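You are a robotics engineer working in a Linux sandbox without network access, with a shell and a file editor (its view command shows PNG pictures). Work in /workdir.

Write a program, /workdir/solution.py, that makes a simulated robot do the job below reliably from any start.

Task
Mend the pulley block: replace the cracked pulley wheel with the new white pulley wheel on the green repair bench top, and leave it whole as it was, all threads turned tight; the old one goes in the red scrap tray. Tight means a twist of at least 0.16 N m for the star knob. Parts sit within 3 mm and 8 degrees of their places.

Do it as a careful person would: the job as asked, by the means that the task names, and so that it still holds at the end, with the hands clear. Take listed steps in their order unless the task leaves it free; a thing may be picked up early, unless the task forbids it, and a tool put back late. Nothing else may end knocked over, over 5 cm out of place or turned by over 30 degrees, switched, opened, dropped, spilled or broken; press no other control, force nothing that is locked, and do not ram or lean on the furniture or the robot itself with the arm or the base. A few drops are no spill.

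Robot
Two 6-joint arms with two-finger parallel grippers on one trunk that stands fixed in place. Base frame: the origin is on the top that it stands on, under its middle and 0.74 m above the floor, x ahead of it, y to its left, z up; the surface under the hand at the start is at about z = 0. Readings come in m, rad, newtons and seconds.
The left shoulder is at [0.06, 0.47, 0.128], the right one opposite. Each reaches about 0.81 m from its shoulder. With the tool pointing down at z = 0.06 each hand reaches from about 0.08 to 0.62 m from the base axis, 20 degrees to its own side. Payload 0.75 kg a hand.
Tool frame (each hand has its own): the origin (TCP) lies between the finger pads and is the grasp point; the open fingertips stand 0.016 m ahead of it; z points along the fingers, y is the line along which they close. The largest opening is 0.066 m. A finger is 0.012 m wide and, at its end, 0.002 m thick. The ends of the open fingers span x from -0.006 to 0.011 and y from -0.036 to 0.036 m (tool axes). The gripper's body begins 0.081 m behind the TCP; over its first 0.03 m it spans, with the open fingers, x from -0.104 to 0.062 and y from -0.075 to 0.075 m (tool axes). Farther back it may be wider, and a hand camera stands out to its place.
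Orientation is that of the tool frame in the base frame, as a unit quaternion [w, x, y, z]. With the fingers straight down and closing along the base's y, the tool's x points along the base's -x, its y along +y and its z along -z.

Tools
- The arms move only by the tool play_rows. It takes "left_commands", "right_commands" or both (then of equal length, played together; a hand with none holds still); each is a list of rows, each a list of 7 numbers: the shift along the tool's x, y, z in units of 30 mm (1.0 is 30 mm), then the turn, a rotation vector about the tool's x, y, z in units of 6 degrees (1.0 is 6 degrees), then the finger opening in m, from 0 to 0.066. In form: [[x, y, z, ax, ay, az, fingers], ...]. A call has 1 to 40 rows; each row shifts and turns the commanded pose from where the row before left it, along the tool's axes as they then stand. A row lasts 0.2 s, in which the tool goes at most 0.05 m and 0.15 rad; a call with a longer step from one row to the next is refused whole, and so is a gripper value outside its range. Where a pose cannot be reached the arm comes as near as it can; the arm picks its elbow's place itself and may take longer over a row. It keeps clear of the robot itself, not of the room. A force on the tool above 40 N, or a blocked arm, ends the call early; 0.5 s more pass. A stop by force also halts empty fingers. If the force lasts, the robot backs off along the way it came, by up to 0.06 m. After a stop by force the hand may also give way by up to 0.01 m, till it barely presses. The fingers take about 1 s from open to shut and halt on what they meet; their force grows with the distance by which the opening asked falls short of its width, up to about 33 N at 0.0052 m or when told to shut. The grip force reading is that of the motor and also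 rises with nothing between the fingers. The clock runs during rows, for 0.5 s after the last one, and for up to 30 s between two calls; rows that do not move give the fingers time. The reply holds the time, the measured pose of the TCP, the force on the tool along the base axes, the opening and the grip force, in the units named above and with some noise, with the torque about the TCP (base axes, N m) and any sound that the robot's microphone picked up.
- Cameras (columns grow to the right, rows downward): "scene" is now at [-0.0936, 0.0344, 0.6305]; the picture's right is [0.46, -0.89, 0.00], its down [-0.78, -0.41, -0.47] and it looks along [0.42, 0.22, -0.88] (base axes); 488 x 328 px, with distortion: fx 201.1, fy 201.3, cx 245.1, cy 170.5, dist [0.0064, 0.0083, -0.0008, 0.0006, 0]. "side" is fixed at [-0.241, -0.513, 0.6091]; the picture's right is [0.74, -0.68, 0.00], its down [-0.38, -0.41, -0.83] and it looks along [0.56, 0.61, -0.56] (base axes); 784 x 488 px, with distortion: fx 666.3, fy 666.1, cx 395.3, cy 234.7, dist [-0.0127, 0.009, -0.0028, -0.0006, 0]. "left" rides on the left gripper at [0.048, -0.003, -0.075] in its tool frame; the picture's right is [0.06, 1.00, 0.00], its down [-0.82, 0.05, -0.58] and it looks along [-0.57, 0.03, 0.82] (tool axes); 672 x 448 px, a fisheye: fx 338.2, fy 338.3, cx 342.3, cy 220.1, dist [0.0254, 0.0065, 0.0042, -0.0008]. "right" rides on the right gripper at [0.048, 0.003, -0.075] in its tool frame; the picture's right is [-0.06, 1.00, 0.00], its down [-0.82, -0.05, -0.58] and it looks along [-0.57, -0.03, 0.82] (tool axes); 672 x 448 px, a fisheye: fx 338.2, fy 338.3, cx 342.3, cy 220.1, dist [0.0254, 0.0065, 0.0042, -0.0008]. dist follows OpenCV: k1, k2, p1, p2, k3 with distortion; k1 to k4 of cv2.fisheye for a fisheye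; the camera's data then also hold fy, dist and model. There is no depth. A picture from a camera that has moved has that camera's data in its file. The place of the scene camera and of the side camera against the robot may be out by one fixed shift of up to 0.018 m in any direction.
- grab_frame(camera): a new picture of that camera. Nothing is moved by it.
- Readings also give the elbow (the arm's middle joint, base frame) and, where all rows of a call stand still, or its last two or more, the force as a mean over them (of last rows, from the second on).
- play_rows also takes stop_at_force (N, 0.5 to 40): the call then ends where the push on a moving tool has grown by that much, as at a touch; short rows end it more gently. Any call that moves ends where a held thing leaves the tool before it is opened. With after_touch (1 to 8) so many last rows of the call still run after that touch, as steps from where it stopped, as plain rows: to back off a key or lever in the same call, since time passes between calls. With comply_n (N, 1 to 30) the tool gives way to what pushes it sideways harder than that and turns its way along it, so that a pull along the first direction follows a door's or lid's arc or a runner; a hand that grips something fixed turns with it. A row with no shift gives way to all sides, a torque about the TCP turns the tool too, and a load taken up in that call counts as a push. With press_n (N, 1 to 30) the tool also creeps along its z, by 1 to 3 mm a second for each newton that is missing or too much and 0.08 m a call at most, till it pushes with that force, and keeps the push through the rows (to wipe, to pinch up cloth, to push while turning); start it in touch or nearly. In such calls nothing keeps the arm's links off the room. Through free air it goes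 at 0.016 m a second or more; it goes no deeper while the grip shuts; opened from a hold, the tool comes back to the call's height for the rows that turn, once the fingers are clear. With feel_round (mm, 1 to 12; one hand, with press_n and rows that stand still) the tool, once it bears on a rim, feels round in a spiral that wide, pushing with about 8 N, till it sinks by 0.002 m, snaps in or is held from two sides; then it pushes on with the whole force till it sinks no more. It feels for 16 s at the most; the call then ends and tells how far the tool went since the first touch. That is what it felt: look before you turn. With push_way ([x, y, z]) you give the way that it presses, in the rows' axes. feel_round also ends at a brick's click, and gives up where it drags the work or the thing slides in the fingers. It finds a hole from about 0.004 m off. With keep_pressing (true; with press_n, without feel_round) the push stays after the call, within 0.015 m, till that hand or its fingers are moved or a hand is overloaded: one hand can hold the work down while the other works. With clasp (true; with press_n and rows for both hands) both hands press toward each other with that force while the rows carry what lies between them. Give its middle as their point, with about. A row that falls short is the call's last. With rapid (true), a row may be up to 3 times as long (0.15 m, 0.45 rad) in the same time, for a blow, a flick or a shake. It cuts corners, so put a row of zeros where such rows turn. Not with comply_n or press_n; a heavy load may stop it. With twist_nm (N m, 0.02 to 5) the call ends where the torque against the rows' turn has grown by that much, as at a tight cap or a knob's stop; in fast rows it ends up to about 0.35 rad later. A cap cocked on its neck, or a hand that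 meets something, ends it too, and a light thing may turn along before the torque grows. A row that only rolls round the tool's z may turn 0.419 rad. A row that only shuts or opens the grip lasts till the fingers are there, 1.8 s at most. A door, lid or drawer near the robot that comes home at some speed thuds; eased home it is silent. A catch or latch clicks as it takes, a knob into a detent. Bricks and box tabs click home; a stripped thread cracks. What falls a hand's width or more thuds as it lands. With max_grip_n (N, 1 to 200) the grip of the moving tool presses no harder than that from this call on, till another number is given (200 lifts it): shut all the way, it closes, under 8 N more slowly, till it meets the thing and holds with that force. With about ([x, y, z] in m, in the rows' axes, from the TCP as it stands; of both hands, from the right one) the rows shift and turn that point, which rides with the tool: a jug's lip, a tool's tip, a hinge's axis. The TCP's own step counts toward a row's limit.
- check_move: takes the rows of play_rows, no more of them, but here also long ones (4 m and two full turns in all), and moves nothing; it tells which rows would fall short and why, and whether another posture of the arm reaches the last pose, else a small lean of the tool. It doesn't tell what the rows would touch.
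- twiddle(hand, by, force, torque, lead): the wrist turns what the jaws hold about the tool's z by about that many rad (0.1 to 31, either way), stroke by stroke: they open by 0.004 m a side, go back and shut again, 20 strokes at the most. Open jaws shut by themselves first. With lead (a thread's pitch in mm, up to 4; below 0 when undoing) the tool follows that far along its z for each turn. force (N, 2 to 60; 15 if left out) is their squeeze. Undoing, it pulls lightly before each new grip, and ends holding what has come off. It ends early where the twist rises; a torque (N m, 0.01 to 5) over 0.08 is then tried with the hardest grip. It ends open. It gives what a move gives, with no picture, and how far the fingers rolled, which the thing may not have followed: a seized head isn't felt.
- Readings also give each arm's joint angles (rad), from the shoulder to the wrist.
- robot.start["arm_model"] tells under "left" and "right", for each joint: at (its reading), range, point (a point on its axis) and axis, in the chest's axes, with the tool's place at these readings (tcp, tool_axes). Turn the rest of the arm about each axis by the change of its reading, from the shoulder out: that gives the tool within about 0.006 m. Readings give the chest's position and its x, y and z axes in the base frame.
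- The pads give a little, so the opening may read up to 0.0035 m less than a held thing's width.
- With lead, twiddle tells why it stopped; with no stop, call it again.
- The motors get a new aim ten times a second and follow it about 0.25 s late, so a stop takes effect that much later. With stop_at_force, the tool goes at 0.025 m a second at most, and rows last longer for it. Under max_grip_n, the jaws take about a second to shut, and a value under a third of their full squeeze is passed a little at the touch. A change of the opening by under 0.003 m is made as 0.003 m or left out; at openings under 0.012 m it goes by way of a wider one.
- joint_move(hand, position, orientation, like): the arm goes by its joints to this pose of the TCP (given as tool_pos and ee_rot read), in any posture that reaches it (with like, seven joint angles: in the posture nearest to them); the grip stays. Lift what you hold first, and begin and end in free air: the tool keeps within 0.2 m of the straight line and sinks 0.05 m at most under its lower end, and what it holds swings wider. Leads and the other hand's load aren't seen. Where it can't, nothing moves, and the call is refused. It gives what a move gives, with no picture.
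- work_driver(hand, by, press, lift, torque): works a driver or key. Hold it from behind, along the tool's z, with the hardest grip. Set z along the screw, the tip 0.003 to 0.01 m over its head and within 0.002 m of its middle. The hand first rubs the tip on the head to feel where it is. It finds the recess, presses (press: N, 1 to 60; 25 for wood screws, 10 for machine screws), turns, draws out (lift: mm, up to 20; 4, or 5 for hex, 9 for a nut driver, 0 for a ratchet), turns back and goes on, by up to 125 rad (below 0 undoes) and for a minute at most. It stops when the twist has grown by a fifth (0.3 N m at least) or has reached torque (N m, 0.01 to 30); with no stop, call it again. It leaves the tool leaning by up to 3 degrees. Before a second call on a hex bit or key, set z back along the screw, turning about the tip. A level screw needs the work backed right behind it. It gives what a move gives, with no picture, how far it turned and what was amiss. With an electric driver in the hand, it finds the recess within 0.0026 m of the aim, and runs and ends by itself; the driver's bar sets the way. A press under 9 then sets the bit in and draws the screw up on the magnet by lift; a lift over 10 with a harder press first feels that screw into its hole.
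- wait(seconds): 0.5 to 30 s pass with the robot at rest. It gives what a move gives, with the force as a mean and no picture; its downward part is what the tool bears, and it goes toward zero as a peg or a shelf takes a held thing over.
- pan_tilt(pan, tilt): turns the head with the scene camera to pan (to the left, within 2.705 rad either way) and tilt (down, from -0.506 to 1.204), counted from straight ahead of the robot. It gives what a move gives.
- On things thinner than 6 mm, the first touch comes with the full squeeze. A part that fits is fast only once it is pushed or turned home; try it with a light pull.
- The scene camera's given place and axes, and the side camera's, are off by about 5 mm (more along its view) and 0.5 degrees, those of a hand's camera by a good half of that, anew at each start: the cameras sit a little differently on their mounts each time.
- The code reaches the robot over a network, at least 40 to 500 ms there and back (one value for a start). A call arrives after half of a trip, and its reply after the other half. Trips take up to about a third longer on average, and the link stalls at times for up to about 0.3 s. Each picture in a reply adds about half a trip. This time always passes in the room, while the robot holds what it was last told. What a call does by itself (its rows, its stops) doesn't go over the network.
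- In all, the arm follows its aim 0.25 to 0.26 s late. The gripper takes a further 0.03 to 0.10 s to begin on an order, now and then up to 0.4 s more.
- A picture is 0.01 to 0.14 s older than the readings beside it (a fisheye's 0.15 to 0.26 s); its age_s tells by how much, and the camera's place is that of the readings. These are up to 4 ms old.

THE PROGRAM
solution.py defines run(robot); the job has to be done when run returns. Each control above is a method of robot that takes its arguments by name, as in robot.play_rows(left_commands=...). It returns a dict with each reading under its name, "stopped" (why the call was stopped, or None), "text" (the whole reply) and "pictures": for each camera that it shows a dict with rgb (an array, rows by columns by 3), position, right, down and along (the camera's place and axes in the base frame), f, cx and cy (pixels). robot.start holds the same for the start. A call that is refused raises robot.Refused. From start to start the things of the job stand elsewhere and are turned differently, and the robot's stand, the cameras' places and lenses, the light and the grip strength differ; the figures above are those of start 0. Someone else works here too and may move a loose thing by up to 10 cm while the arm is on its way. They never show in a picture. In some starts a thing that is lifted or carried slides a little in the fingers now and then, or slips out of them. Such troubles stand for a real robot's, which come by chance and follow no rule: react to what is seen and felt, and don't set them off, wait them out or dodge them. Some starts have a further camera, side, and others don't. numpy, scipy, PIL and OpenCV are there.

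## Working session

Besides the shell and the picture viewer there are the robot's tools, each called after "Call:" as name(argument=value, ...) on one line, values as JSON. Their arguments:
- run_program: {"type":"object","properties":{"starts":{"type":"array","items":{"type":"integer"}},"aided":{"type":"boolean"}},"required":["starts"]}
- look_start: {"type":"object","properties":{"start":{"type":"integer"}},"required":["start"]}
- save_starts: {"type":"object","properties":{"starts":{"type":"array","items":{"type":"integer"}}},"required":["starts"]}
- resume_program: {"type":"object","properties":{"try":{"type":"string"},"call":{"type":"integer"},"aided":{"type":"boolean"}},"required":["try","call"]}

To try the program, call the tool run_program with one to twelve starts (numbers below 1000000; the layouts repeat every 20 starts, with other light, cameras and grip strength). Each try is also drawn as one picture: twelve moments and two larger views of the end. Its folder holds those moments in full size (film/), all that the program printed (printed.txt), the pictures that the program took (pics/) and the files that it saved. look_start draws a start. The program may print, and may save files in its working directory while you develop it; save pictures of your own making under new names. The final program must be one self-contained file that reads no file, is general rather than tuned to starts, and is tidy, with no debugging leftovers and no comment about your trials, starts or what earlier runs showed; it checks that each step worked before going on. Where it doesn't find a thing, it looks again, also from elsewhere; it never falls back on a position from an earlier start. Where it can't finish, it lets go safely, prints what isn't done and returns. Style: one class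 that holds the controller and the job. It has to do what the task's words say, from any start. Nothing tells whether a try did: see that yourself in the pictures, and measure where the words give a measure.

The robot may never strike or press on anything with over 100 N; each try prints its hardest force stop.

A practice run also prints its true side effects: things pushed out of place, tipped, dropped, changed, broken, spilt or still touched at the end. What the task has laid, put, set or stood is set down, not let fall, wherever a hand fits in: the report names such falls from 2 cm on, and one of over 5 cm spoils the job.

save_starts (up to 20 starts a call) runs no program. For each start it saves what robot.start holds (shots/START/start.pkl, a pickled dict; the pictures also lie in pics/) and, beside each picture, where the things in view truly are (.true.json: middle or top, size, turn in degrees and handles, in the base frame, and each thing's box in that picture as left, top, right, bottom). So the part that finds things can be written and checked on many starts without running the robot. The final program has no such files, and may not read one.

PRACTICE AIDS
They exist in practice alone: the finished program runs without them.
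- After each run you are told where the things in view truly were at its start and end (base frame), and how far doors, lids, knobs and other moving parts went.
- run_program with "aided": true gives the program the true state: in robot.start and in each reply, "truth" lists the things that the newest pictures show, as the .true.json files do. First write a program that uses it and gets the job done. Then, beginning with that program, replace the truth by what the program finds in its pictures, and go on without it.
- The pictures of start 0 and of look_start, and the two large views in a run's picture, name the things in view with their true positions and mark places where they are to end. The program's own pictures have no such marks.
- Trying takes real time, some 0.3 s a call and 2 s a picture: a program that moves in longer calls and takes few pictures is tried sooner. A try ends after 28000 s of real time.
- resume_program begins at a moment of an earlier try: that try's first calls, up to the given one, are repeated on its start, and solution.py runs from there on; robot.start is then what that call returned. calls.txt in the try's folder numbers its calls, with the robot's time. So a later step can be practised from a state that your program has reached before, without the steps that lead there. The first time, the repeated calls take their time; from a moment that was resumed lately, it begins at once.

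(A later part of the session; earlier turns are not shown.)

```bash
cd /workdir; for r in runs/024*; do echo == $r; grep -h "DROP\|LYING\|FOUND\|FAILED\|places\|stands\|stray\|tipped\|CHECK" $r/log.txt | cut -c1-220; done
```

```text
== runs/024_start70
  25 CHECKPOINT 0 prepare [] clock 58.6 wall 92
  48 DROP knob 66
  57 places 3 [[123.0, -35.0, 16.0], [-224.0, -81.0, 34.0], [-194.0, -53.0, 52.0]]
  63 LYING knob views 3 overlap 0.87 middle [117.75 -37.57  20.  ] tilt 35 az 136 low -2.8 cpu 0.2 TRUTH [([-6, 43, 83], 0), ([111, -38, 13], 0)]
  63 stands free False
  69 picked stray, lean 17 tcp [119.44 -40.13  72.54] w 0.0397 F [0.8, -1.6, -3.4] q6 0.29
  74 tipped out, lean 17 tcp [-158.19  128.57   72.94] w 0.0597 F [0.2, 0.0, -4.5] q6 1.59
  80 places 3 [[-275.0, -119.0, 4.0], [-250.0, -80.0, 34.0], [-232.0, -44.0, 58.0]]
  85 LYING knob views 2 overlap 0.62 middle [-254.82  -61.42  110.  ] tilt 174 az 163 low 101.7 cpu 0.1 TRUTH [([-6, 43, 83], 0), ([-158, 137, 18], 90)]
  85 stands free False
  105 picked stray, lean 0 tcp [-305.1  -148.3   192.42] w 0.054 F [-0.5, 2.3, 0.1] q6 1.33
  105 SEARCH FAILED the fingers did not get down round the knob [([-6, 43, 83], 0), ([-158, 137, 18], 90)]
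  111 places 1 [[-141.0, 143.0, 4.0], [320.0, 460.0, 94.0], [-168.0, 113.0, 82.0]]
  117 LYING knob views 3 overlap 0.67 middle [-149.6  133.    20. ] tilt 79 az -93 low 0.4 cpu 0.2 TRUTH [([-6, 43, 83], 0), ([-158, 137, 18], 90)]
  117 stands free False
  124 picked stray, lean 0 tcp [-150.87  128.88   70.55] w 0.0265 F [0.5, 0.1, -3.5] q6 -0.17
  129 tipped out, lean 35 tcp [-163.96  126.03   81.88] w 0.0462 F [1.6, -0.1, -2.2] q6 -1.53
  135 places 3 [[-273.0, -121.0, 4.0], [-250.0, -83.0, 34.0], [-162.0, 126.0, 22.0]]
  140 LYING knob views 2 overlap 0.61 middle [-254.07  -57.68  106.  ] tilt 180 az -67 low 99.5 cpu 0.1 TRUTH [([-6, 43, 83], 0), ([-171, 127, 18], 90)]
  140 stands free False
  160 picked stray, lean 1 tcp [-308.91 -146.87  193.25] w 0.054 F [0.5, -0.5, -0.1] q6 1.32
  160 SEARCH FAILED the fingers did not get down round the knob [([-6, 43, 83], 0), ([-171, 127, 18], 90)]
  166 places 1 [[-156.0, 129.0, 4.0], [317.0, 460.0, 94.0], [-184.0, 100.0, 88.0]]
  172 LYING knob views 3 overlap 0.70 middle [-164.7   123.93   20.  ] tilt 73 az -156 low 0.2 cpu 0.2 TRUTH [([-6, 43, 83], 0), ([-171, 127, 18], 90)]
  172 stands free False
  179 picked stray, lean 0 tcp [-162.85  124.95   69.2 ] w 0.0 F [0.3, 1.1, -3.9] q6 1.91
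  179 SEARCH FAILED the knob slipped out of the fingers [([-6, 43, 83], 0), ([-203, 169, 18], 90)]
  187 places 3 [[-227.0, -68.0, 46.0], [-243.0, -109.0, 16.0], [-221.0, -30.0, 64.0]]
  192 LYING knob views 2 overlap 0.49 middle [-244.7   -69.97   84.  ] tilt 166 az 9 low 73.1 cpu 0.1 TRUTH [([-6, 43, 83], 0), ([-203, 169, 18], 90)]
  195 places 1 [[313.0, 458.0, 94.0], [-190.0, 172.0, 4.0], [-211.0, 138.0, 88.0]]
  201 SEARCH FAILED a place is out of reach of the left arm [([-6, 43, 83], 0), ([-203, 169, 18], 90)]
== runs/024_start71
  25 CHECKPOINT 0 prepare [] clock 61.2 wall 95
  51 DROP knob 62
  61 places 3 [[-54.0, -29.0, 16.0], [-269.0, -169.0, 4.0], [-235.0, -142.0, 28.0]]
  61 LYING knob views 3 overlap 0.81 middle [-50.76 -28.8   20.  ] tilt 25 az -66 low -3.0 cpu 0.1 TRUTH [([-1, 45, 84], 0), ([-53, -25, 14], 0)]
  61 stands free False
  72 picked stray, lean 2 tcp [-58.78 -39.28  50.36] w 0.0538 F [-0.3, 2.0, 3.3] q6 0.09
  72 SEARCH FAILED the left arm was stopped in row 4 (left hand): the force on the tool passed its limit at 47 N (the readings are from after the stop); the commanded pose is now the measured one [([-1, 44, 84], 0), ([-5
  81 places 3 [[-54.0, -28.0, 16.0], [-265.0, -166.0, 4.0], [-4.0, -213.0, 4.0]]
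  81 LYING knob views 3 overlap 0.83 middle [-51.28 -26.76  20.  ] tilt 38 az 115 low -2.6 cpu 0.1 TRUTH [([-1, 44, 84], 0), ([-53, -25, 14], 0)]
  81 stands free False
  101 picked stray, lean 2 tcp [-61.08 -37.9   43.36] w 0.053 F [-10.5, 10.0, 31.4] q6 0.1
  101 SEARCH FAILED the fingers did not get down round the knob [([-1, 44, 84], 0), ([-54, -26, 14], 5)]
  110 places 3 [[-55.0, -29.0, 22.0], [-273.0, -165.0, 4.0], [-236.0, -142.0, 28.0]]
  116 LYING knob views 3 overlap 0.83 middle [-53.61 -29.16  20.  ] tilt 18 az -99 low -2.7 cpu 0.1 TRUTH [([-1, 44, 84], 0), ([-55, -26, 14], 0)]
  116 stands free False
  121 picked stray, lean 17 tcp [-52.81 -29.41  70.62] w 0.0397 F [0.5, -0.6, -3.1] q6 1.36
  126 tipped out, lean 25 tcp [142.86 175.02  80.17] w 0.0598 F [1.2, -0.1, -4.5] q6 0.2
  132 places 3 [[138.0, 165.0, 22.0], [181.0, -75.0, 88.0]]
  132 LYING knob views 3 overlap 0.82 middle [138.   165.68  16.  ] tilt 154 az -48 low 1.9 cpu 0.2 TRUTH [([-1, 44, 84], 0), ([135, 169, 14], 0)]
  132 stands free False
  138 picked stray, lean 0 tcp [140.74 161.24  65.98] w 0.0386 F [0.4, 0.4, -3.2] q6 -0.31
  143 tipped out, lean 35 tcp [136.83 171.88  76.7 ] w 0.0586 F [0.4, -1.0, -3.3] q6 0.05
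  149 places 3 [[131.0, 185.0, 16.0], [181.0, -75.0, 88.0]]
  149 LYING knob views 3 overlap 0.83 middle [131.2  186.83  16.  ] tilt 66 az 142 low -3.7 cpu 0.1 TRUTH [([-1, 44, 84], 0), ([132, 187, 16], 60)]
  149 stands free False
  157 picked stray, lean 18 tcp [132.66 185.5   68.73] w 0.0397 F [0.6, 0.6, -4.1] q6 -0.29
  162 tipped out, lean 35 tcp [142.56 176.84  74.94] w 0.0598 F [0.0, -0.1, -3.8] q6 0.7
  168 places 3 [[143.0, 179.0, 22.0], [181.0, -66.0, 94.0]]
  168 LYING knob views 3 overlap 0.82 middle [144.03 177.03  16.  ] tilt 156 az -35 low 2.4 cpu 0.1 TRUTH [([-1, 44, 84], 0), ([140, 181, 14], 0)]
  168 stands free False
  173 picked stray, lean 18 tcp [148.62 173.63  62.99] w 0.0394 F [0.0, -0.5, -4.2] q6 -0.1
  178 tipped out, lean 35 tcp [136.98 173.5   77.78] w 0.0583 F [0.3, -1.2, -4.1] q6 -0.02
  184 places 3 [[131.0, 172.0, 16.0], [183.0, -75.0, 88.0]]
  184 LYING knob views 3 overlap 0.82 middle [128.2  173.98  17.  ] tilt 69 az 168 low -2.8 cpu 0.2 TRUTH [([-1, 44, 84], 0), ([131, 176, 16], 60)]
  184 stands free False
  190 picked stray, lean 35 tcp [120.4  174.81  63.36] w 0.0394 F [1.0, 0.2, -4.3] q6 -1.99
  195 tipped out, lean 35 tcp [139.55 173.2   79.81] w 0.0593 F [0.6, -0.1, -3.5] q6 -0.06
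  195 SEARCH FAILED the knob does not come to stand on the bench [([-1, 44, 84], 0), ([137, 180, 14], 0)]
  203 places 3 [[140.0, 176.0, 22.0], [181.0, -78.0, 88.0]]
  203 LYING knob views 3 overlap 0.82 middle [138.77 176.27  20.  ] tilt 54 az 163 low -0.5 cpu 0.2 TRUTH [([-1, 44, 84], 0), ([137, 180, 14], 0)]
  203 stands free False
  210 picked stray, lean 18 tcp [139.83 175.62  70.82] w 0.0367 F [1.0, -0.6, -4.6] q6 0.33
  215 tipped out, lean 35 tcp [144.53 176.78  70.53] w 0.0565 F [1.4, -0.5, -4.3] q6 0.69
  221 places 3 [[140.0, 167.0, 16.0], [181.0, -75.0, 88.0]]
  221 LYING knob views 3 overlap 0.83 middle [145.52 167.2   17.  ] tilt 65 az 17 low -2.7 cpu 0.2 TRUTH [([-1, 44, 84], 0), ([137, 169, 16], 60)]
  221 stands free False
  227 picked stray, lean 18 tcp [150.58 168.38  64.7 ] w 0.0398 F [2.0, -0.5, -3.7] q6 0.63
  232 tipped out, lean 35 tcp [136.82 174.57  80.86] w 0.0593 F [1.6, 1.0, -3.6] q6 -0.04
  238 places 3 [[131.0, 176.0, 22.0], [181.0, -75.0, 88.0]]
  238 LYING knob views 3 overlap 0.82 middle [131.95 176.27  21.  ] tilt 23 az -61 low -2.0 cpu 0.1 TRUTH [([-1, 44, 84], 0), ([129, 180, 14], 0)]
  239 stands free True
  239 FOUND knob  [131.07 176.6   -0.13] [([-1, 44, 84], 0), ([129, 180, 14], 0)]
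  252 CHECKPOINT 1 lay_aside ['knob'] clock 547.0 wall 902
  275 DROP knob 61
  285 places 3 [[-56.0, 51.0, 22.0], [-265.0, -180.0, 4.0], [-237.0, -150.0, 22.0]]
  285 LYING knob views 3 overlap 0.82 middle [-52.97  51.42  23.  ] tilt 21 az -131 low 0.1 cpu 0.1 TRUTH [([-56, 54, 14], 0), ([-113, -6, 14], 0)]
  286 stands free True
  286 FOUND knob  [-53.51  51.86   0.13] [([-56, 54, 14], 0), ([-113, -6, 14], 0)]
== runs/024_start72
  25 CHECKPOINT 0 prepare [] clock 57.4 wall 86
  92 DROP knob 53
  102 places 3 [[-143.0, -78.0, 16.0], [-281.0, -112.0, 4.0], [-247.0, -92.0, 28.0]]
  109 LYING knob views 2 overlap 0.58 middle [-255.19  -60.35  110.  ] tilt 180 az -79 low 103.5 cpu 0.1 TRUTH [([2, 39, 85], 0), ([-141, -83, 16], 60)]
  109 stands free False
  129 picked stray, lean 0 tcp [-317.55 -137.23  184.93] w 0.054 F [-1.4, 1.8, -1.2] q6 1.24
  129 SEARCH FAILED the fingers did not get down round the knob [([2, 39, 85], 0), ([-141, -83, 16], 60)]
  134 places 1 [[-136.0, -79.0, 4.0], [-175.0, -73.0, 94.0], [161.0, 462.0, 94.0]]
  138 SEARCH FAILED a place is out of reach of the left arm [([2, 39, 85], 0), ([-141, -83, 16], 60)]
  143 places 1 [[-136.0, -79.0, 4.0], [159.0, 458.0, 94.0], [-175.0, -73.0, 94.0]]
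  145 SEARCH FAILED a place is out of reach of the left arm [([2, 39, 85], 0), ([-141, -83, 16], 60)]
```

```bash
cd /workdir && wc -l job.py dev/job_v7.py && ls runs | tail -20
```

```text
  1752 job.py
  1543 dev/job_v7.py
  3295 total
017_start48
017_start53
018_start42
019_start42
020_start42
021_start42
022_start42
023_start60
023_start61
023_start62
023_start63
023_start64
023_start65
023_start66
023_start67
023_start68
023_start69
024_start70
024_start71
024_start72
```

```bash
cd /workdir && sed -n 1,520p job.py
```

```text
"""Mends the pulley block: takes it apart, swaps the cracked wheel and builds it up again.

Lengths are in metres and angles in radians. The world frame is the block's own: its origin lies on the bench
under the block's middle, y runs along the block and z points up. Poses are 4x4 matrices.
"""
from types import SimpleNamespace

import cv2
import numpy as np
from numpy.linalg import inv, norm, solve
from scipy.ndimage import distance_transform_edt, gaussian_filter1d, maximum_filter1d
from scipy.spatial import KDTree
from scipy.spatial.transform import Rotation

JOINTS = [0, 1, 3, 4, 5, 6]
# How far a joint's command lies from its reading while the joint falls, and while it rises.
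LEADS = np.array([[-3, -26, -15, -2, -3, -4], [3, -3, -2, 2, 3, 4]]) * 1e-3
OPEN = 0.066
TIP = 0.016
PAD_X = 0.004
AXLE_Y = 0.0431
AXLE_TOP = 0.082
TRAY_FLOOR = 0.004
LOBE = np.pi / 3
STROKE = 5 * LOBE
# The knobs' thread: advance for each radian, and the turn from catching to seating.
LEAD = 0.0015 / (2 * np.pi)
THREAD = 6.05 * 2 * np.pi
TIGHT = 0.3
# How far the hand can lean just above the bench.
LEAN = 0.61
MAP_CELL, MAP_HALF = 0.006, 0.55
NUDGES = 0.0015 * np.array([(0, 0), (0, 1), (0, -1), (1, 0), (-1, 0)])
# Each material's colour, and how far it strays in yellowness, greenness and log brightness.
COLOURS = dict(
    bench=((95, 126, 110), (0.09, 0.075, 0.35)), lime=((145, 160, 24), (0.35, 0.2, 0.3)),
    cradle=((62, 62, 70), (0.12, 0.08, 0.15)), black=((52, 52, 56), (0.12, 0.08, 0.15)),
    white=((220, 220, 218), (0.1, 0.08, 0.09)), brown=((135, 100, 45), (0.2, 0.15, 0.2)),
    brass=((150, 105, 35), (0.3, 0.2, 0.3)), steel=((170, 170, 175), (0.12, 0.07, 0.2)),
    red=((185, 50, 50), (0.25, 0.35, 0.3)))
MATERIALS = list(COLOURS)
ALIKE = {material: group for group in (('cradle', 'black', 'white', 'steel'), ('brown', 'brass'), ('lime',), ('red',))
         for material in group}


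def pose(shift=(0, 0, 0), turn=(0, 0, 0)):
    T = np.eye(4)
    T[:3, :3] = cv2.Rodrigues(np.array(turn, float))[0]
    T[:3, 3] = shift
    return T


def twist(T):
    return np.r_[T[:3, 3], Rotation.from_matrix(T[:3, :3]).as_rotvec()]


def apply(T, points):
    return points @ T[:3, :3].T + T[:3, 3]


def downward(place, yaw):
    """Pose of a tool that points straight down."""
    return pose(place, (0, 0, yaw)) @ np.diag([-1.0, 1, -1, 1])


def raised(T, height):
    return pose((0, 0, height)) @ T


def heading(T):
    """Yaw of a part, or of a tool that points down."""
    return np.arctan2(-T[0, 1], T[1, 1])


def gap(A, B):
    """Shift and turn, along the world's axes, that take pose B to pose A."""
    return np.r_[A[:3, 3] - B[:3, 3], Rotation.from_matrix(A[:3, :3] @ B[:3, :3].T).as_rotvec()]


def jacobian(f, x, step=1e-6):
    r = f(x)
    return r, np.array([(f(x + e) - r) / step for e in np.eye(len(x)) * step]).T


def camera_pose(pic):
    T = pose(pic['position'])
    T[:3, :3] = Rotation.from_matrix(np.array([pic['right'], pic['down'], pic['along']]).T).as_matrix()
    return T


def project(pic, P):
    """Pixels of points given in the camera's frame."""
    d = pic['dist']
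    if pic['model'] == 'fisheye':
        r = np.hypot(P[..., 0], P[..., 1]) + 1e-12
        t = np.arctan2(r, P[..., 2])
        t2 = t * t
        s = t * (1 + t2 * (d[0] + t2 * (d[1] + t2 * (d[2] + t2 * d[3])))) / r
        x, y = P[..., 0] * s, P[..., 1] * s
    else:
        a, b = P[..., 0] / P[..., 2], P[..., 1] / P[..., 2]
        r2 = a * a + b * b
        s = 1 + r2 * (d[0] + r2 * (d[1] + r2 * d[4]))
        x = a * s + 2 * d[2] * a * b + d[3] * (r2 + 2 * a * a)
        y = b * s + d[2] * (r2 + 2 * b * b) + 2 * d[3] * a * b
    return np.stack([pic['f'] * x + pic['cx'], pic['fy'] * y + pic['cy']], -1)


def rays(pic, pixels):
    """Unit rays, in the camera's frame, through these pixels."""
    K = np.array([[pic['f'], 0, pic['cx']], [0, pic['fy'], pic['cy']], [0, 0, 1]])
    undo = cv2.fisheye.undistortPoints if pic['model'] == 'fisheye' else cv2.undistortPoints
    xy = undo(np.asarray(pixels, float).reshape(-1, 1, 2), K, np.array(pic['dist'], float)).reshape(-1, 2)
    D = np.c_[xy, np.ones(len(xy))]
    return D / norm(D, axis=1)[:, None]


def sample(image, pixels):
    grid = pixels.reshape(len(pixels), -1, 2).astype(np.float32)
    values = cv2.remap(image, grid, None, cv2.INTER_LINEAR, borderMode=cv2.BORDER_REPLICATE)
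    return values.reshape(*pixels.shape[:-1], -1)


def tint(rgb):
    """Colour as yellowness, greenness and log brightness."""
    rgb = np.asarray(rgb, np.float32)
    level = rgb.mean(-1) + 20
    return np.stack([(rgb[..., 1] - rgb[..., 2]) / level, (rgb[..., 1] - rgb[..., 0]) / level,
                     0.35 * np.log(level)], -1)


TINTS = tint([colour for colour, _ in COLOURS.values()])


def looks_like(pic, material):
    """The pixels that have this material's colour."""
    return (((pic['tint'] - TINTS[MATERIALS.index(material)]) / COLOURS[material][1]) ** 2).sum(-1) < 4.5


def balanced(pic):
    """The picture with its colour cast and exposure evened out on the bench's green."""
    rgb = pic['rgb'].astype(np.float32)
    green = (abs(tint(cv2.blur(rgb, (3, 3)))[..., :2] - [0.12, 0.27]) < [0.2, 0.14]).all(-1)
    if green.mean() > 0.03:
        rgb *= COLOURS['bench'][0] / np.median(rgb[green], 0)
    smooth = cv2.GaussianBlur(np.sqrt(rgb), (0, 0), 1.3)
    slopes = np.dstack([cv2.Sobel(smooth, -1, 1, 0, scale=1 / 8), cv2.Sobel(smooth, -1, 0, 1, scale=1 / 8)])
    return dict(pic, rgb=rgb, tint=tint(cv2.GaussianBlur(rgb, (0, 0), 0.7)), slopes=slopes)


def viewed(pic, camera, hidden, solids):
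    """A picture with its camera's pose, the pixels that the robot hides, and the solids that stand in the way."""
    return SimpleNamespace(pic=pic, camera=camera, hidden=hidden, solids=solids)


def solid(kind, a, b, z0, z1, material, at=(0, 0, 0), edges=True, hole=0.0, bulge=0.0):
    """A box of half sides a and b, a cylinder of radius a, or a star whose six lobes stand out from radius a
    by b; from height z0 to z1. A flat one stands for an edge, which may be rounded with the radius bulge."""
    return SimpleNamespace(kind=kind, a=a, b=b, z0=z0, z1=z1, material=MATERIALS.index(material), T=pose(at),
                           edges=edges, hole=hole, bulge=bulge)


def placed(T, solids):
    return [SimpleNamespace(**{**vars(s), 'T': T @ s.T}) for s in solids]


def rings(material, *circles, at=(0, 0, 0)):
    """Round edges, each given by its radius and height."""
    return [solid('cyl', radius, 0, z, z, material, at) for radius, z in circles]


def grown(s, margin):
    return SimpleNamespace(**{**vars(s), 'a': s.a + margin, 'b': s.b + margin * (s.kind == 'box')})


def wheel_shape(material):
    return rings(material, (0.0295, 0.0013), (0.0294, 0.0165), (0.0111, 0.0177), (0.0086, 0.0177)) + [
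        solid('cyl', 0.029, 0, 0.0013, 0.0023, material, edges=False),
        solid('cyl', 0.023, 0, 0.002, 0.016, material, edges=False),
        solid('cyl', 0.0292, 0, 0.0155, 0.0164, material, edges=False, hole=0.0125)]


def collar_shape(material, radius):
    return rings(material, (radius, 0.0003), (radius - 0.0004, 0.008), (0.0061, 0.008)) + [
        solid('cyl', radius - 0.0004, 0, 0, 0.0079, material, edges=False, hole=0.0061)]


SHAPES = dict(
    knob=[*rings('black', (0.0105, 0)), solid('cyl', 0.0105, 0, 0, 0.014, 'black'),
          solid('star', 0.0195, 0.0013, 0.0202, 0.0202, 'black', bulge=0.0105),
          solid('star', 0.0169, 0.0013, 0.0272, 0.0272, 'black'),
          solid('star', 0.0165, 0.0013, 0.014, 0.027, 'black', edges=False),
          solid('star', 0.0188, 0.0013, 0.0182, 0.0212, 'black', edges=False)],
    cover=[solid('cyl', 0.0061, 0, 0.008, 0.008, 'lime', (x, 0, 0)) for x in (-AXLE_Y, AXLE_Y)]
    + [solid('box', 0.09, 0.016, 0.0002, 0.008, 'lime')],
    washer=collar_shape('steel', 0.013), spacer=collar_shape('brass', 0.01),
    wheel=wheel_shape('white'), cracked=wheel_shape('brown'),
    tray=[solid('box', 0.0625, 0.0625, 0.032, 0.032, 'red'),
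          solid('box', 0.06, 0.06, 0, TRAY_FLOOR, 'red', edges=False)]
    + [solid('box', a, b, 0, 0.0318, 'red', (x, y, 0), False) for k in (-0.061, 0.061)
       for a, b, x, y in ((0.0015, 0.0625, k, 0), (0.0625, 0.0015, 0, k))],
    plate=[solid('box', 0.0179, 0.0899, 0.018, 0.0196, 'lime')])
CRADLE = [solid('box', 0.0302, 0.1022, 0, 0.0116, 'cradle'), solid('box', 0.0265, 0.0985, 0.0116, 0.018, 'cradle')]
for _end in (-1, 1):
    CRADLE += [solid('box', 0.0112, 0.0093, 0, 0.0047, 'cradle', (0, 0.115 * _end, 0)),
               solid('cyl', 0.0045, 0, 0.0047, 0.006, 'white', (0, 0.115 * _end, 0), False)]
    SHAPES['plate'] += [solid('cyl', 0.004, 0, 0.02, 0.054, 'steel', (0, 0.081 * _end, 0), False),
                        solid('cyl', 0.01, 0, 0.02, 0.028, 'brass', (0, AXLE_Y * _end, 0), False),
                        solid('cyl', 0.0049, 0, 0.028, 0.081, 'steel', (0, AXLE_Y * _end, 0)),
                        *rings('steel', (0.0041, AXLE_TOP), (0.005, 0.0811), at=(0, AXLE_Y * _end, 0))]
FACES = {kind: solids[-1] for kind, solids in SHAPES.items()}
FACES['knob'] = solid('star', 0.019, 0.0013, 0, 0.026, 'black')
FACES['tray'] = solid('box', 0.0625, 0.0625, 0, 0.026, 'red')
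# Plain bodies for the parts' silhouettes from any side; the last solid of each is the one to grip.
BODIES = {kind: [SimpleNamespace(**{**vars(face), 'z0': 0, 'hole': 0})] for kind, face in FACES.items()}
BODIES['knob'] = [solid('cyl', 0.0105, 0, 0, 0.014, 'black'), solid('cyl', 0.0187, 0, 0.014, 0.027, 'black')]
FINGERTIPS = [solid('box', 0.0052, OPEN / 2, TIP, TIP, 'black', (PAD_X, 0, 0))]
YAW_SEARCH = dict(knob=(LOBE / 2, 0.075), cover=(0.06, 0.012), tray=(0.06, 0.02))


def grip_on(opening, width, height=0.018, offset=PAD_X, symmetry=np.pi / 12):
    """How a part is taken: across its own y, the TCP this high over its foot and this far off its axis."""
    return SimpleNamespace(opening=opening, width=width, symmetry=symmetry,
                           tool=downward((0, 0, height), 0) @ pose((-offset, 0, 0)))


GRIPS = dict(knob=grip_on(0.05, 0.0347, 0.024, 0, np.pi / 3), washer=grip_on(0.042, 0.0252, 0.0185),
             cover=grip_on(0.048, 0.0312, symmetry=np.pi), spacer=grip_on(0.036, 0.0192),
             wheel=grip_on(OPEN, 0.0562), cracked=grip_on(OPEN, 0.0562))


def cast(solids, origin, D):
    """Distance to, and index of, the first solid on each ray; index -1 is the bench."""
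    with np.errstate(all='ignore'):
        best = np.where(D[:, 2] < 0, -origin[2] / D[:, 2], 9.0)
        who = np.full(len(D), -1)
        for i, s in enumerate(solids):
            o, d = (origin - s.T[:3, 3]) @ s.T[:3, :3], D @ s.T[:3, :3]
            slabs = [(2, s.z0, s.z1)] + ([(0, -s.a, s.a), (1, -s.b, s.b)] if s.kind == 'box' else [])
            near, far = -np.inf, np.inf
            for k, low, high in slabs:
                t0, t1 = (low - o[k]) / d[:, k], (high - o[k]) / d[:, k]
                near, far = np.maximum(near, np.minimum(t0, t1)), np.minimum(far, np.maximum(t0, t1))
            if s.kind == 'star':
                levels = (np.linspace(s.z0, s.z1, 4)[:, None] - o[2]) / d[:, 2]
                near = np.where(covers(s, o + levels[..., None] * d), levels, np.inf).min(0)
                far = near + 1e-4
            elif s.kind == 'cyl':
                A, B = d[:, 0] ** 2 + d[:, 1] ** 2, d[:, :2] @ o[:2]
                root = np.sqrt(B * B - A * (o[:2] @ o[:2] - s.a ** 2))
                near, far = np.maximum(near, (-B - root) / A), np.minimum(far, (-B + root) / A)
            hit = (near < far) & (near > 0) & (near < best)
            best = np.where(hit, near, best)
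            who[hit] = i
    return best, who


def shadow(pic, camera, solids):
    """The pixels that these solids cover."""
    rows, columns = pic['rgb'].shape[:2]
    grid = np.mgrid[1.5:rows:4, 1.5:columns:4][::-1]
    who = cast(solids, camera[:3, 3], rays(pic, grid.reshape(2, -1).T) @ camera[:3, :3].T)[1]
    return np.kron(who.reshape(grid.shape[1:]) >= 0, np.ones((4, 4), bool))[:rows, :columns]


def outline(s, eye, step=0.0015):
    """Points on a solid's edges as seen from the eye, and the edges' directions there: a box's twelve edges
    but the short ones, the rim of a flat round solid, or the two sides of a tall one."""
    o = (eye - s.T[:3, 3]) @ s.T[:3, :3]
    if s.kind != 'box' and s.z0 == s.z1:
        angle = np.linspace(0, 2 * np.pi, max(30, int(6.28 * s.a / step)), endpoint=False)
        slope = np.arctan((s.a - o[0] * np.cos(angle) - o[1] * np.sin(angle)) / (o[2] - s.z1)).clip(-0.7, 0.7)
        radius, z = s.a + s.bulge * (np.cos(slope) - 1), s.z1 + s.bulge * np.sin(slope)
        rim, ahead = (np.c_[(radius + s.b * np.cos(6 * t))[:, None] * np.c_[np.cos(t), np.sin(t)], z]
                      for t in (angle, angle + 1e-4))
        return apply(s.T, rim), (ahead - rim) / norm(ahead - rim, axis=1)[:, None] @ s.T[:3, :3].T
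    if s.kind == 'box':
        corners = np.array([(-1, -1), (1, -1), (1, 1), (-1, 1)]) * [s.a, s.b]
        lines = [((*corners[k - 1], z), (*corners[k], z)) for k in range(4) for z in {s.z0, s.z1}]
    else:
        sides = np.arctan2(o[1], o[0]) + np.array([-1, 1]) * np.arccos(min(s.a / np.hypot(*o[:2]), 1))
        corners, lines = s.a * np.c_[np.cos(sides), np.sin(sides)], []
    lines += [((*c, s.z0), (*c, s.z1)) for c in corners if s.z1 - s.z0 > 0.005]
    points, tangents = [], []
    for start, end in np.array(lines):
        length = norm(end - start)
        along = np.linspace(0.002, length - 0.002, max(2, int(length / (1.3 * step))))[:, None]
        points.append(start + along * (end - start) / length)
        tangents.append(np.tile((end - start) / length, (len(along), 1)))
    return apply(s.T, np.vstack(points)), np.vstack(tangents) @ s.T[:3, :3].T


def normals(pic, camera, points, tangents):
    """Pixels of edge points, and the edges' normals in the picture."""
    into = inv(camera)
    pixels = project(pic, apply(into, points))
    along = project(pic, apply(into, points + 1e-4 * tangents)) - pixels
    return pixels, along[:, ::-1] * [1, -1] / (norm(along, axis=1)[:, None] + 1e-12)


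def profiles(pic, pixels, normal, offsets):
    """The picture's colours across edge points."""
    across = pixels[:, None, None] + offsets[None, :, None, None] * normal[:, None, None]
    along = np.array([-1.5, 0, 1.5])[None, None, :, None] * (normal[:, ::-1] * [1, -1])[:, None, None]
    return sample(pic['rgb'].astype(np.float32), across + along).mean(2)


def refine_edge(colours, offsets, index):
    """Offset of the steepest colour step near each index, and whether there is one."""
    row = np.arange(len(index))
    step = colours[row, index + 5] - colours[row, index - 5]
    slope = gaussian_filter1d(np.einsum('nsk,nk->ns', colours, step), 1.5, axis=1, order=1)
    peak = np.where(abs(np.arange(len(offsets)) - index[:, None]) <= 4, slope, -1e9).argmax(1)
    a, b, c = slope[row, peak - 1], slope[row, peak], slope[row, peak + 1]
    return offsets[peak] + 0.25 * (a - c) / np.minimum(a - 2 * b + c, -1e-6), (b >= a) & (b >= c)


def match_edges(pic, camera, solids, wanted, reach, hidden):
    """Finds in the picture the visible edges of the solids with the wanted indices."""
    eye = camera[:3, 3]
    found = [(*outline(solids[i], eye), i) for i in wanted if solids[i].edges]
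    points, tangents = np.vstack([f[0] for f in found]), np.vstack([f[1] for f in found])
    owner = np.concatenate([np.full(len(f[0]), f[2]) for f in found])
    pixels, normal = normals(pic, camera, points, tangents)
    keep = inside(pixels, hidden)
    if keep.sum() < 8:
        return None
    points, owner, pixels, normal = points[keep], owner[keep], pixels[keep], normal[keep]
    beside = pixels + np.array([-2.5, -0.3, 0.3, 2.5])[:, None, None] * normal
    depth, who = (v.reshape(4, -1) for v in cast(solids, eye, rays(pic, beside) @ camera[:3, :3].T))
    material = np.array([s.material for s in solids] + [0])[who]
    distance = norm(points - eye, axis=1)
    keep = ((who[1:3] == owner) & (abs(depth[1:3] - distance) < 0.003)).any(0) & (depth[1:3].min(0) > distance - 0.003)
    keep &= (material[0] == material[1]) & (material[1] != material[2]) & (material[2] == material[3])
    if keep.sum() < 8:
        return None
    points, pixels, normal = points[keep], pixels[keep], normal[keep]
    before, after = TINTS[material[1, keep]][:, None], TINTS[material[2, keep]][:, None]
    offsets = np.arange(-reach - 4, reach + 4.01, 0.5)
    colours = profiles(pic, pixels, normal, offsets)
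    tints, step = tint(colours), after - before
    rise = 7 * gaussian_filter1d((tints * step).sum(2) / (step * step).sum(2), 2.0, axis=1, order=1)
    odd = sum(norm((np.roll(tints, k, 1) - t) * [1, 1, 0.5], axis=2) for k, t in ((6, before), (-6, after)))
    score = np.minimum(rise, 0.8) * np.exp(-0.5 * (offsets / (reach + 1)) ** 2 - (odd / 0.9) ** 2) + 1e-3 * rise
    score[:, :8] = score[:, -8:] = -1
    offset, good = refine_edge(colours, offsets, score.argmax(1))
    good &= score.max(1) > 0.12
    return SimpleNamespace(points=points[good], normal=normal[good], tried=len(points),
                           pixels=(pixels + offset[:, None] * normal)[good])


def misfit(pic, camera, points, edges):
    return ((project(pic, apply(inv(camera), points)) - edges.pixels) * edges.normal).sum(1)


def robust_step(residuals, x, prior, scale):
    """Gauss-Newton steps on edge residuals; gives the parameters, their information and the residuals."""
    for _ in range(4):
        r, J = jacobian(residuals, x)
        weight = 1.3 / (1 + (r / scale) ** 2)
        information = J.T @ (J * weight[:, None])
        x = x - solve(information + prior, J.T @ (weight * r) + prior @ x)
    return x, information, residuals(x)


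def inside(pixels, hidden):
    """Which pixels lie in the picture and are not hidden."""
    size = np.array(hidden.shape[::-1])
    column, row = np.moveaxis(pixels.clip(0, size - 1).astype(int), -1, 0)
    return ((pixels > 4) & (pixels < size - 5)).all(-1) & ~hidden[row, column]


def rims(own, others, eye):
    """The points on the edges of these solids that the eye can see, and the edges' directions there."""
    points, tangents = map(np.vstack, zip(*(outline(s, eye) for s in own if s.edges)))
    distance = norm(points - eye, axis=1)
    seen = cast(own + others, eye, (points - eye) / distance[:, None])[0] > distance - 0.0008
    return points[seen], tangents[seen]


def edge_scores(view, solids, T, poses):
    """How much of their outline the solids show in the picture at each of these poses near T."""
    points, tangents = rims(solids, placed(inv(T), view.solids), apply(inv(T), view.camera[:3, 3]))
    if len(points) < 10:
        return np.zeros(len(poses))
    step = 1 + len(points) // 120
    into = inv(view.camera) @ poses
    pixels, ahead = (project(view.pic, np.einsum('gjk,nk->gnj', into[:, :3, :3], p[::step]) + into[:, None, :3, 3])
                     for p in (points, points + 1e-4 * tangents))
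    along = (ahead - pixels) / (norm(ahead - pixels, axis=-1, keepdims=True) + 1e-12)
    slopes = np.stack([sample(view.pic['slopes'][..., k:k + 3], pixels) for k in (0, 3)], -1)
    across, lengthwise = (norm(np.einsum('gnck,gnk->gnc', slopes, way), axis=-1)
                          for way in (along[..., ::-1] * [1, -1], along))
    strength = np.tanh(((across - 1.5 * lengthwise) / 0.6).clip(0))
    return np.where(inside(pixels, view.hidden), strength, 0.2).mean(1)


def match_rims(view, own, reach):
    """Finds, for each visible edge point of these solids, the strongest colour step near it."""
    points, tangents = rims(own, view.solids, view.camera[:3, 3])
    pixels, normal = normals(view.pic, view.camera, points, tangents)
    keep = inside(pixels, view.hidden)
    if keep.sum() < 10:
        return None
    points, pixels, normal = points[keep], pixels[keep], normal[keep]
    offsets = np.arange(-reach - 4, reach + 4.01, 0.5)
    colours = profiles(view.pic, pixels, normal, offsets)
    slope = 2 * norm(gaussian_filter1d(np.sqrt(colours), 1.5, axis=1, order=1), axis=2)
    score = (slope * np.exp(-0.5 * (offsets / reach) ** 2))[:, 8:-8]
    offset, good = refine_edge(colours, offsets, score.argmax(1) + 8)
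    good &= score.max(1) > 0.3
    return SimpleNamespace(points=points[good], normal=normal[good], tried=len(points),
                           pixels=(pixels + offset[:, None] * normal)[good])


def coloured(view, material, radius, centre):
    """Which of the visible points on a level circle have this material's colour."""
    points = rims(rings(material, (radius, 0), at=centre), view.solids, view.camera[:3, 3])[0]
    pixels = project(view.pic, apply(inv(view.camera), points))
    column, row = pixels[inside(pixels, view.hidden)].astype(int).T
    return looks_like(view.pic, material)[row, column]


def poses_about(T, spans, steps):
    """T, and a lattice of poses shifted and turned along its own axes."""
    lattice = np.stack(np.meshgrid(*(np.arange(-round(span / step), round(span / step) + 1) * step
                                     for span, step in zip(spans, steps))), -1).reshape(-1, 6)
    moves = np.tile(np.eye(4), (len(lattice) + 1, 1, 1))
    moves[1:, :3, 3], moves[1:, :3, :3] = lattice[:, :3], Rotation.from_rotvec(lattice[:, 3:]).as_matrix()
    return T @ moves


def fit_rims(view, solids, T, spread):
    """The pose near T at which the solids' edges lie on the picture's, and the share of them that do."""
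    x, prior = np.zeros(6), np.diag(np.maximum(spread, 1e-6) ** -2.0)
    for reach in (2.5, 2, 1.5):
        now = T @ pose(x[:3], x[3:])
        edges = match_rims(view, placed(now, solids), reach)
        if edges is None or len(edges.points) < 12:
            return T, 0.0
        points = apply(inv(now), edges.points)
        x, _, r = robust_step(lambda v: misfit(view.pic, view.camera, apply(T @ pose(v[:3], v[3:]), points), edges),
                              x, prior, 0.3 * reach)
    return T @ pose(x[:3], x[3:]), (abs(r) < 0.9).sum() / max(30, edges.tried)


def best_pose(view, solids, T, spans, steps, spread):
    """Tries a lattice of poses about T, and fits the best of them to the picture."""
    poses = poses_about(T, spans, steps)
    chunks = np.array_split(poses, 1 + len(poses) // 2000)
    scores = np.concatenate([edge_scores(view, solids, T, chunk) for chunk in chunks])
    return fit_rims(view, solids, poses[scores.argmax()], np.array(spread))


def from_above(pic, camera, image, points):
    """The image's values at these points of the world; 0 outside the picture."""
    seen = apply(inv(camera), points)
    pixels = np.where(seen[..., 2:] > 0.3 * norm(seen, axis=-1, keepdims=True), project(pic, seen), -9)
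    return cv2.remap(image.astype(np.float32), pixels.astype(np.float32), None, cv2.INTER_LINEAR)


def square_grid(centre, half, cell):
    n = int(half / cell)
    x, y = np.mgrid[-n:n + 1, -n:n + 1] * cell
    return np.stack([x, y, 0 * x], -1) + centre


def covers(s, points, margin=0.0):
    """Which of these points, in its part's frame, lie over the solid."""
    x, y = points[..., 0], points[..., 1]
    if s.kind == 'box':
        return (abs(x) < s.a + margin) & (abs(y) < s.b + margin)
    lobes = s.b * np.cos(6 * np.arctan2(y, x)) if s.kind == 'star' else 0
    return (np.hypot(x, y) < s.a + lobes + margin) & (np.hypot(x, y) >= s.hole - margin)


def sightings(pic, camera, hidden, face, centre, half, floor=0.0, count=3):
    """Scores (2 at best) and poses of the likeliest places for a level face of this shape and colour."""
    cell = 0.0025 if face.a > 0.05 else 0.0012
    own, bench = looks_like(pic, MATERIALS[face.material]), looks_like(pic, 'bench')
    grid = square_grid((*centre[:2], floor + face.z1), half + face.a + 0.02, cell)
    within = from_above(pic, camera, (2.0 * own - 1) * ~hidden, grid)
    around = from_above(pic, camera, (0.3 + 0.7 * bench - 1.3 * own) * ~hidden, grid)
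    band = 0.004 + 0.25 * face.a
    patch = square_grid((0, 0, 0), np.hypot(face.a, face.b) + band, cell)
    yaws = np.radians(np.arange(0, 180 if face.a > face.b else 90, 5)) if face.kind == 'box' else [0.0]
    scores = []
    for yaw in yaws:
        turned = patch @ pose(turn=(0, 0, yaw))[:3, :3]
        body, rim = covers(face, turned), covers(face, turned, band) & ~covers(face, turned, 0.001)
        scores.append(sum(cv2.filter2D(image, -1, (kernel / kernel.sum()).astype(np.float32), borderType=0)
                          for image, kernel in ((within, body), (around, rim))))
    best, turn, found = np.max(scores, 0), np.argmax(scores, 0), []
    for _ in range(count):
        peak = np.unravel_index(best.argmax(), best.shape)
        found.append((float(best[peak]), pose((*grid[peak][:2], floor), (0, 0, yaws[turn[peak]]))))
        best[norm(grid - grid[peak], axis=-1) < face.a] = -2
    return found


def middle(kind):
    """A part's middle in its own frame."""
    return np.array([0, 0, (BODIES[kind][-1].z0 + BODIES[kind][-1].z1) / 2])


def lowest(solids):
    return min(s.T[2, 3] + min(s.z0 * s.T[2, 2], s.z1 * s.T[2, 2])
               - (abs(s.T[2, :2]) @ (s.a, s.b) if s.kind == 'box' else s.a * norm(s.T[2, :2])) for s in solids)


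def stood_up(T, kind):
    """The upright pose that has the same middle from above, and the same lowest point, as this one."""
    return pose((*apply(T, middle(kind))[:2], lowest(placed(T, BODIES[kind]))), (0, 0, np.arctan2(T[1, 0], T[0, 0])))


def add_clues(view, kind, bare):
    """Notes for each pixel whether it speaks for a part (1), against it (-1) or tells nothing (0): the robot
    hides it, or what was there before may have the part's colour too."""
    rows, columns = view.hidden.shape
    material, eye = MATERIALS[FACES[kind].material], view.camera[:3, 3]
```

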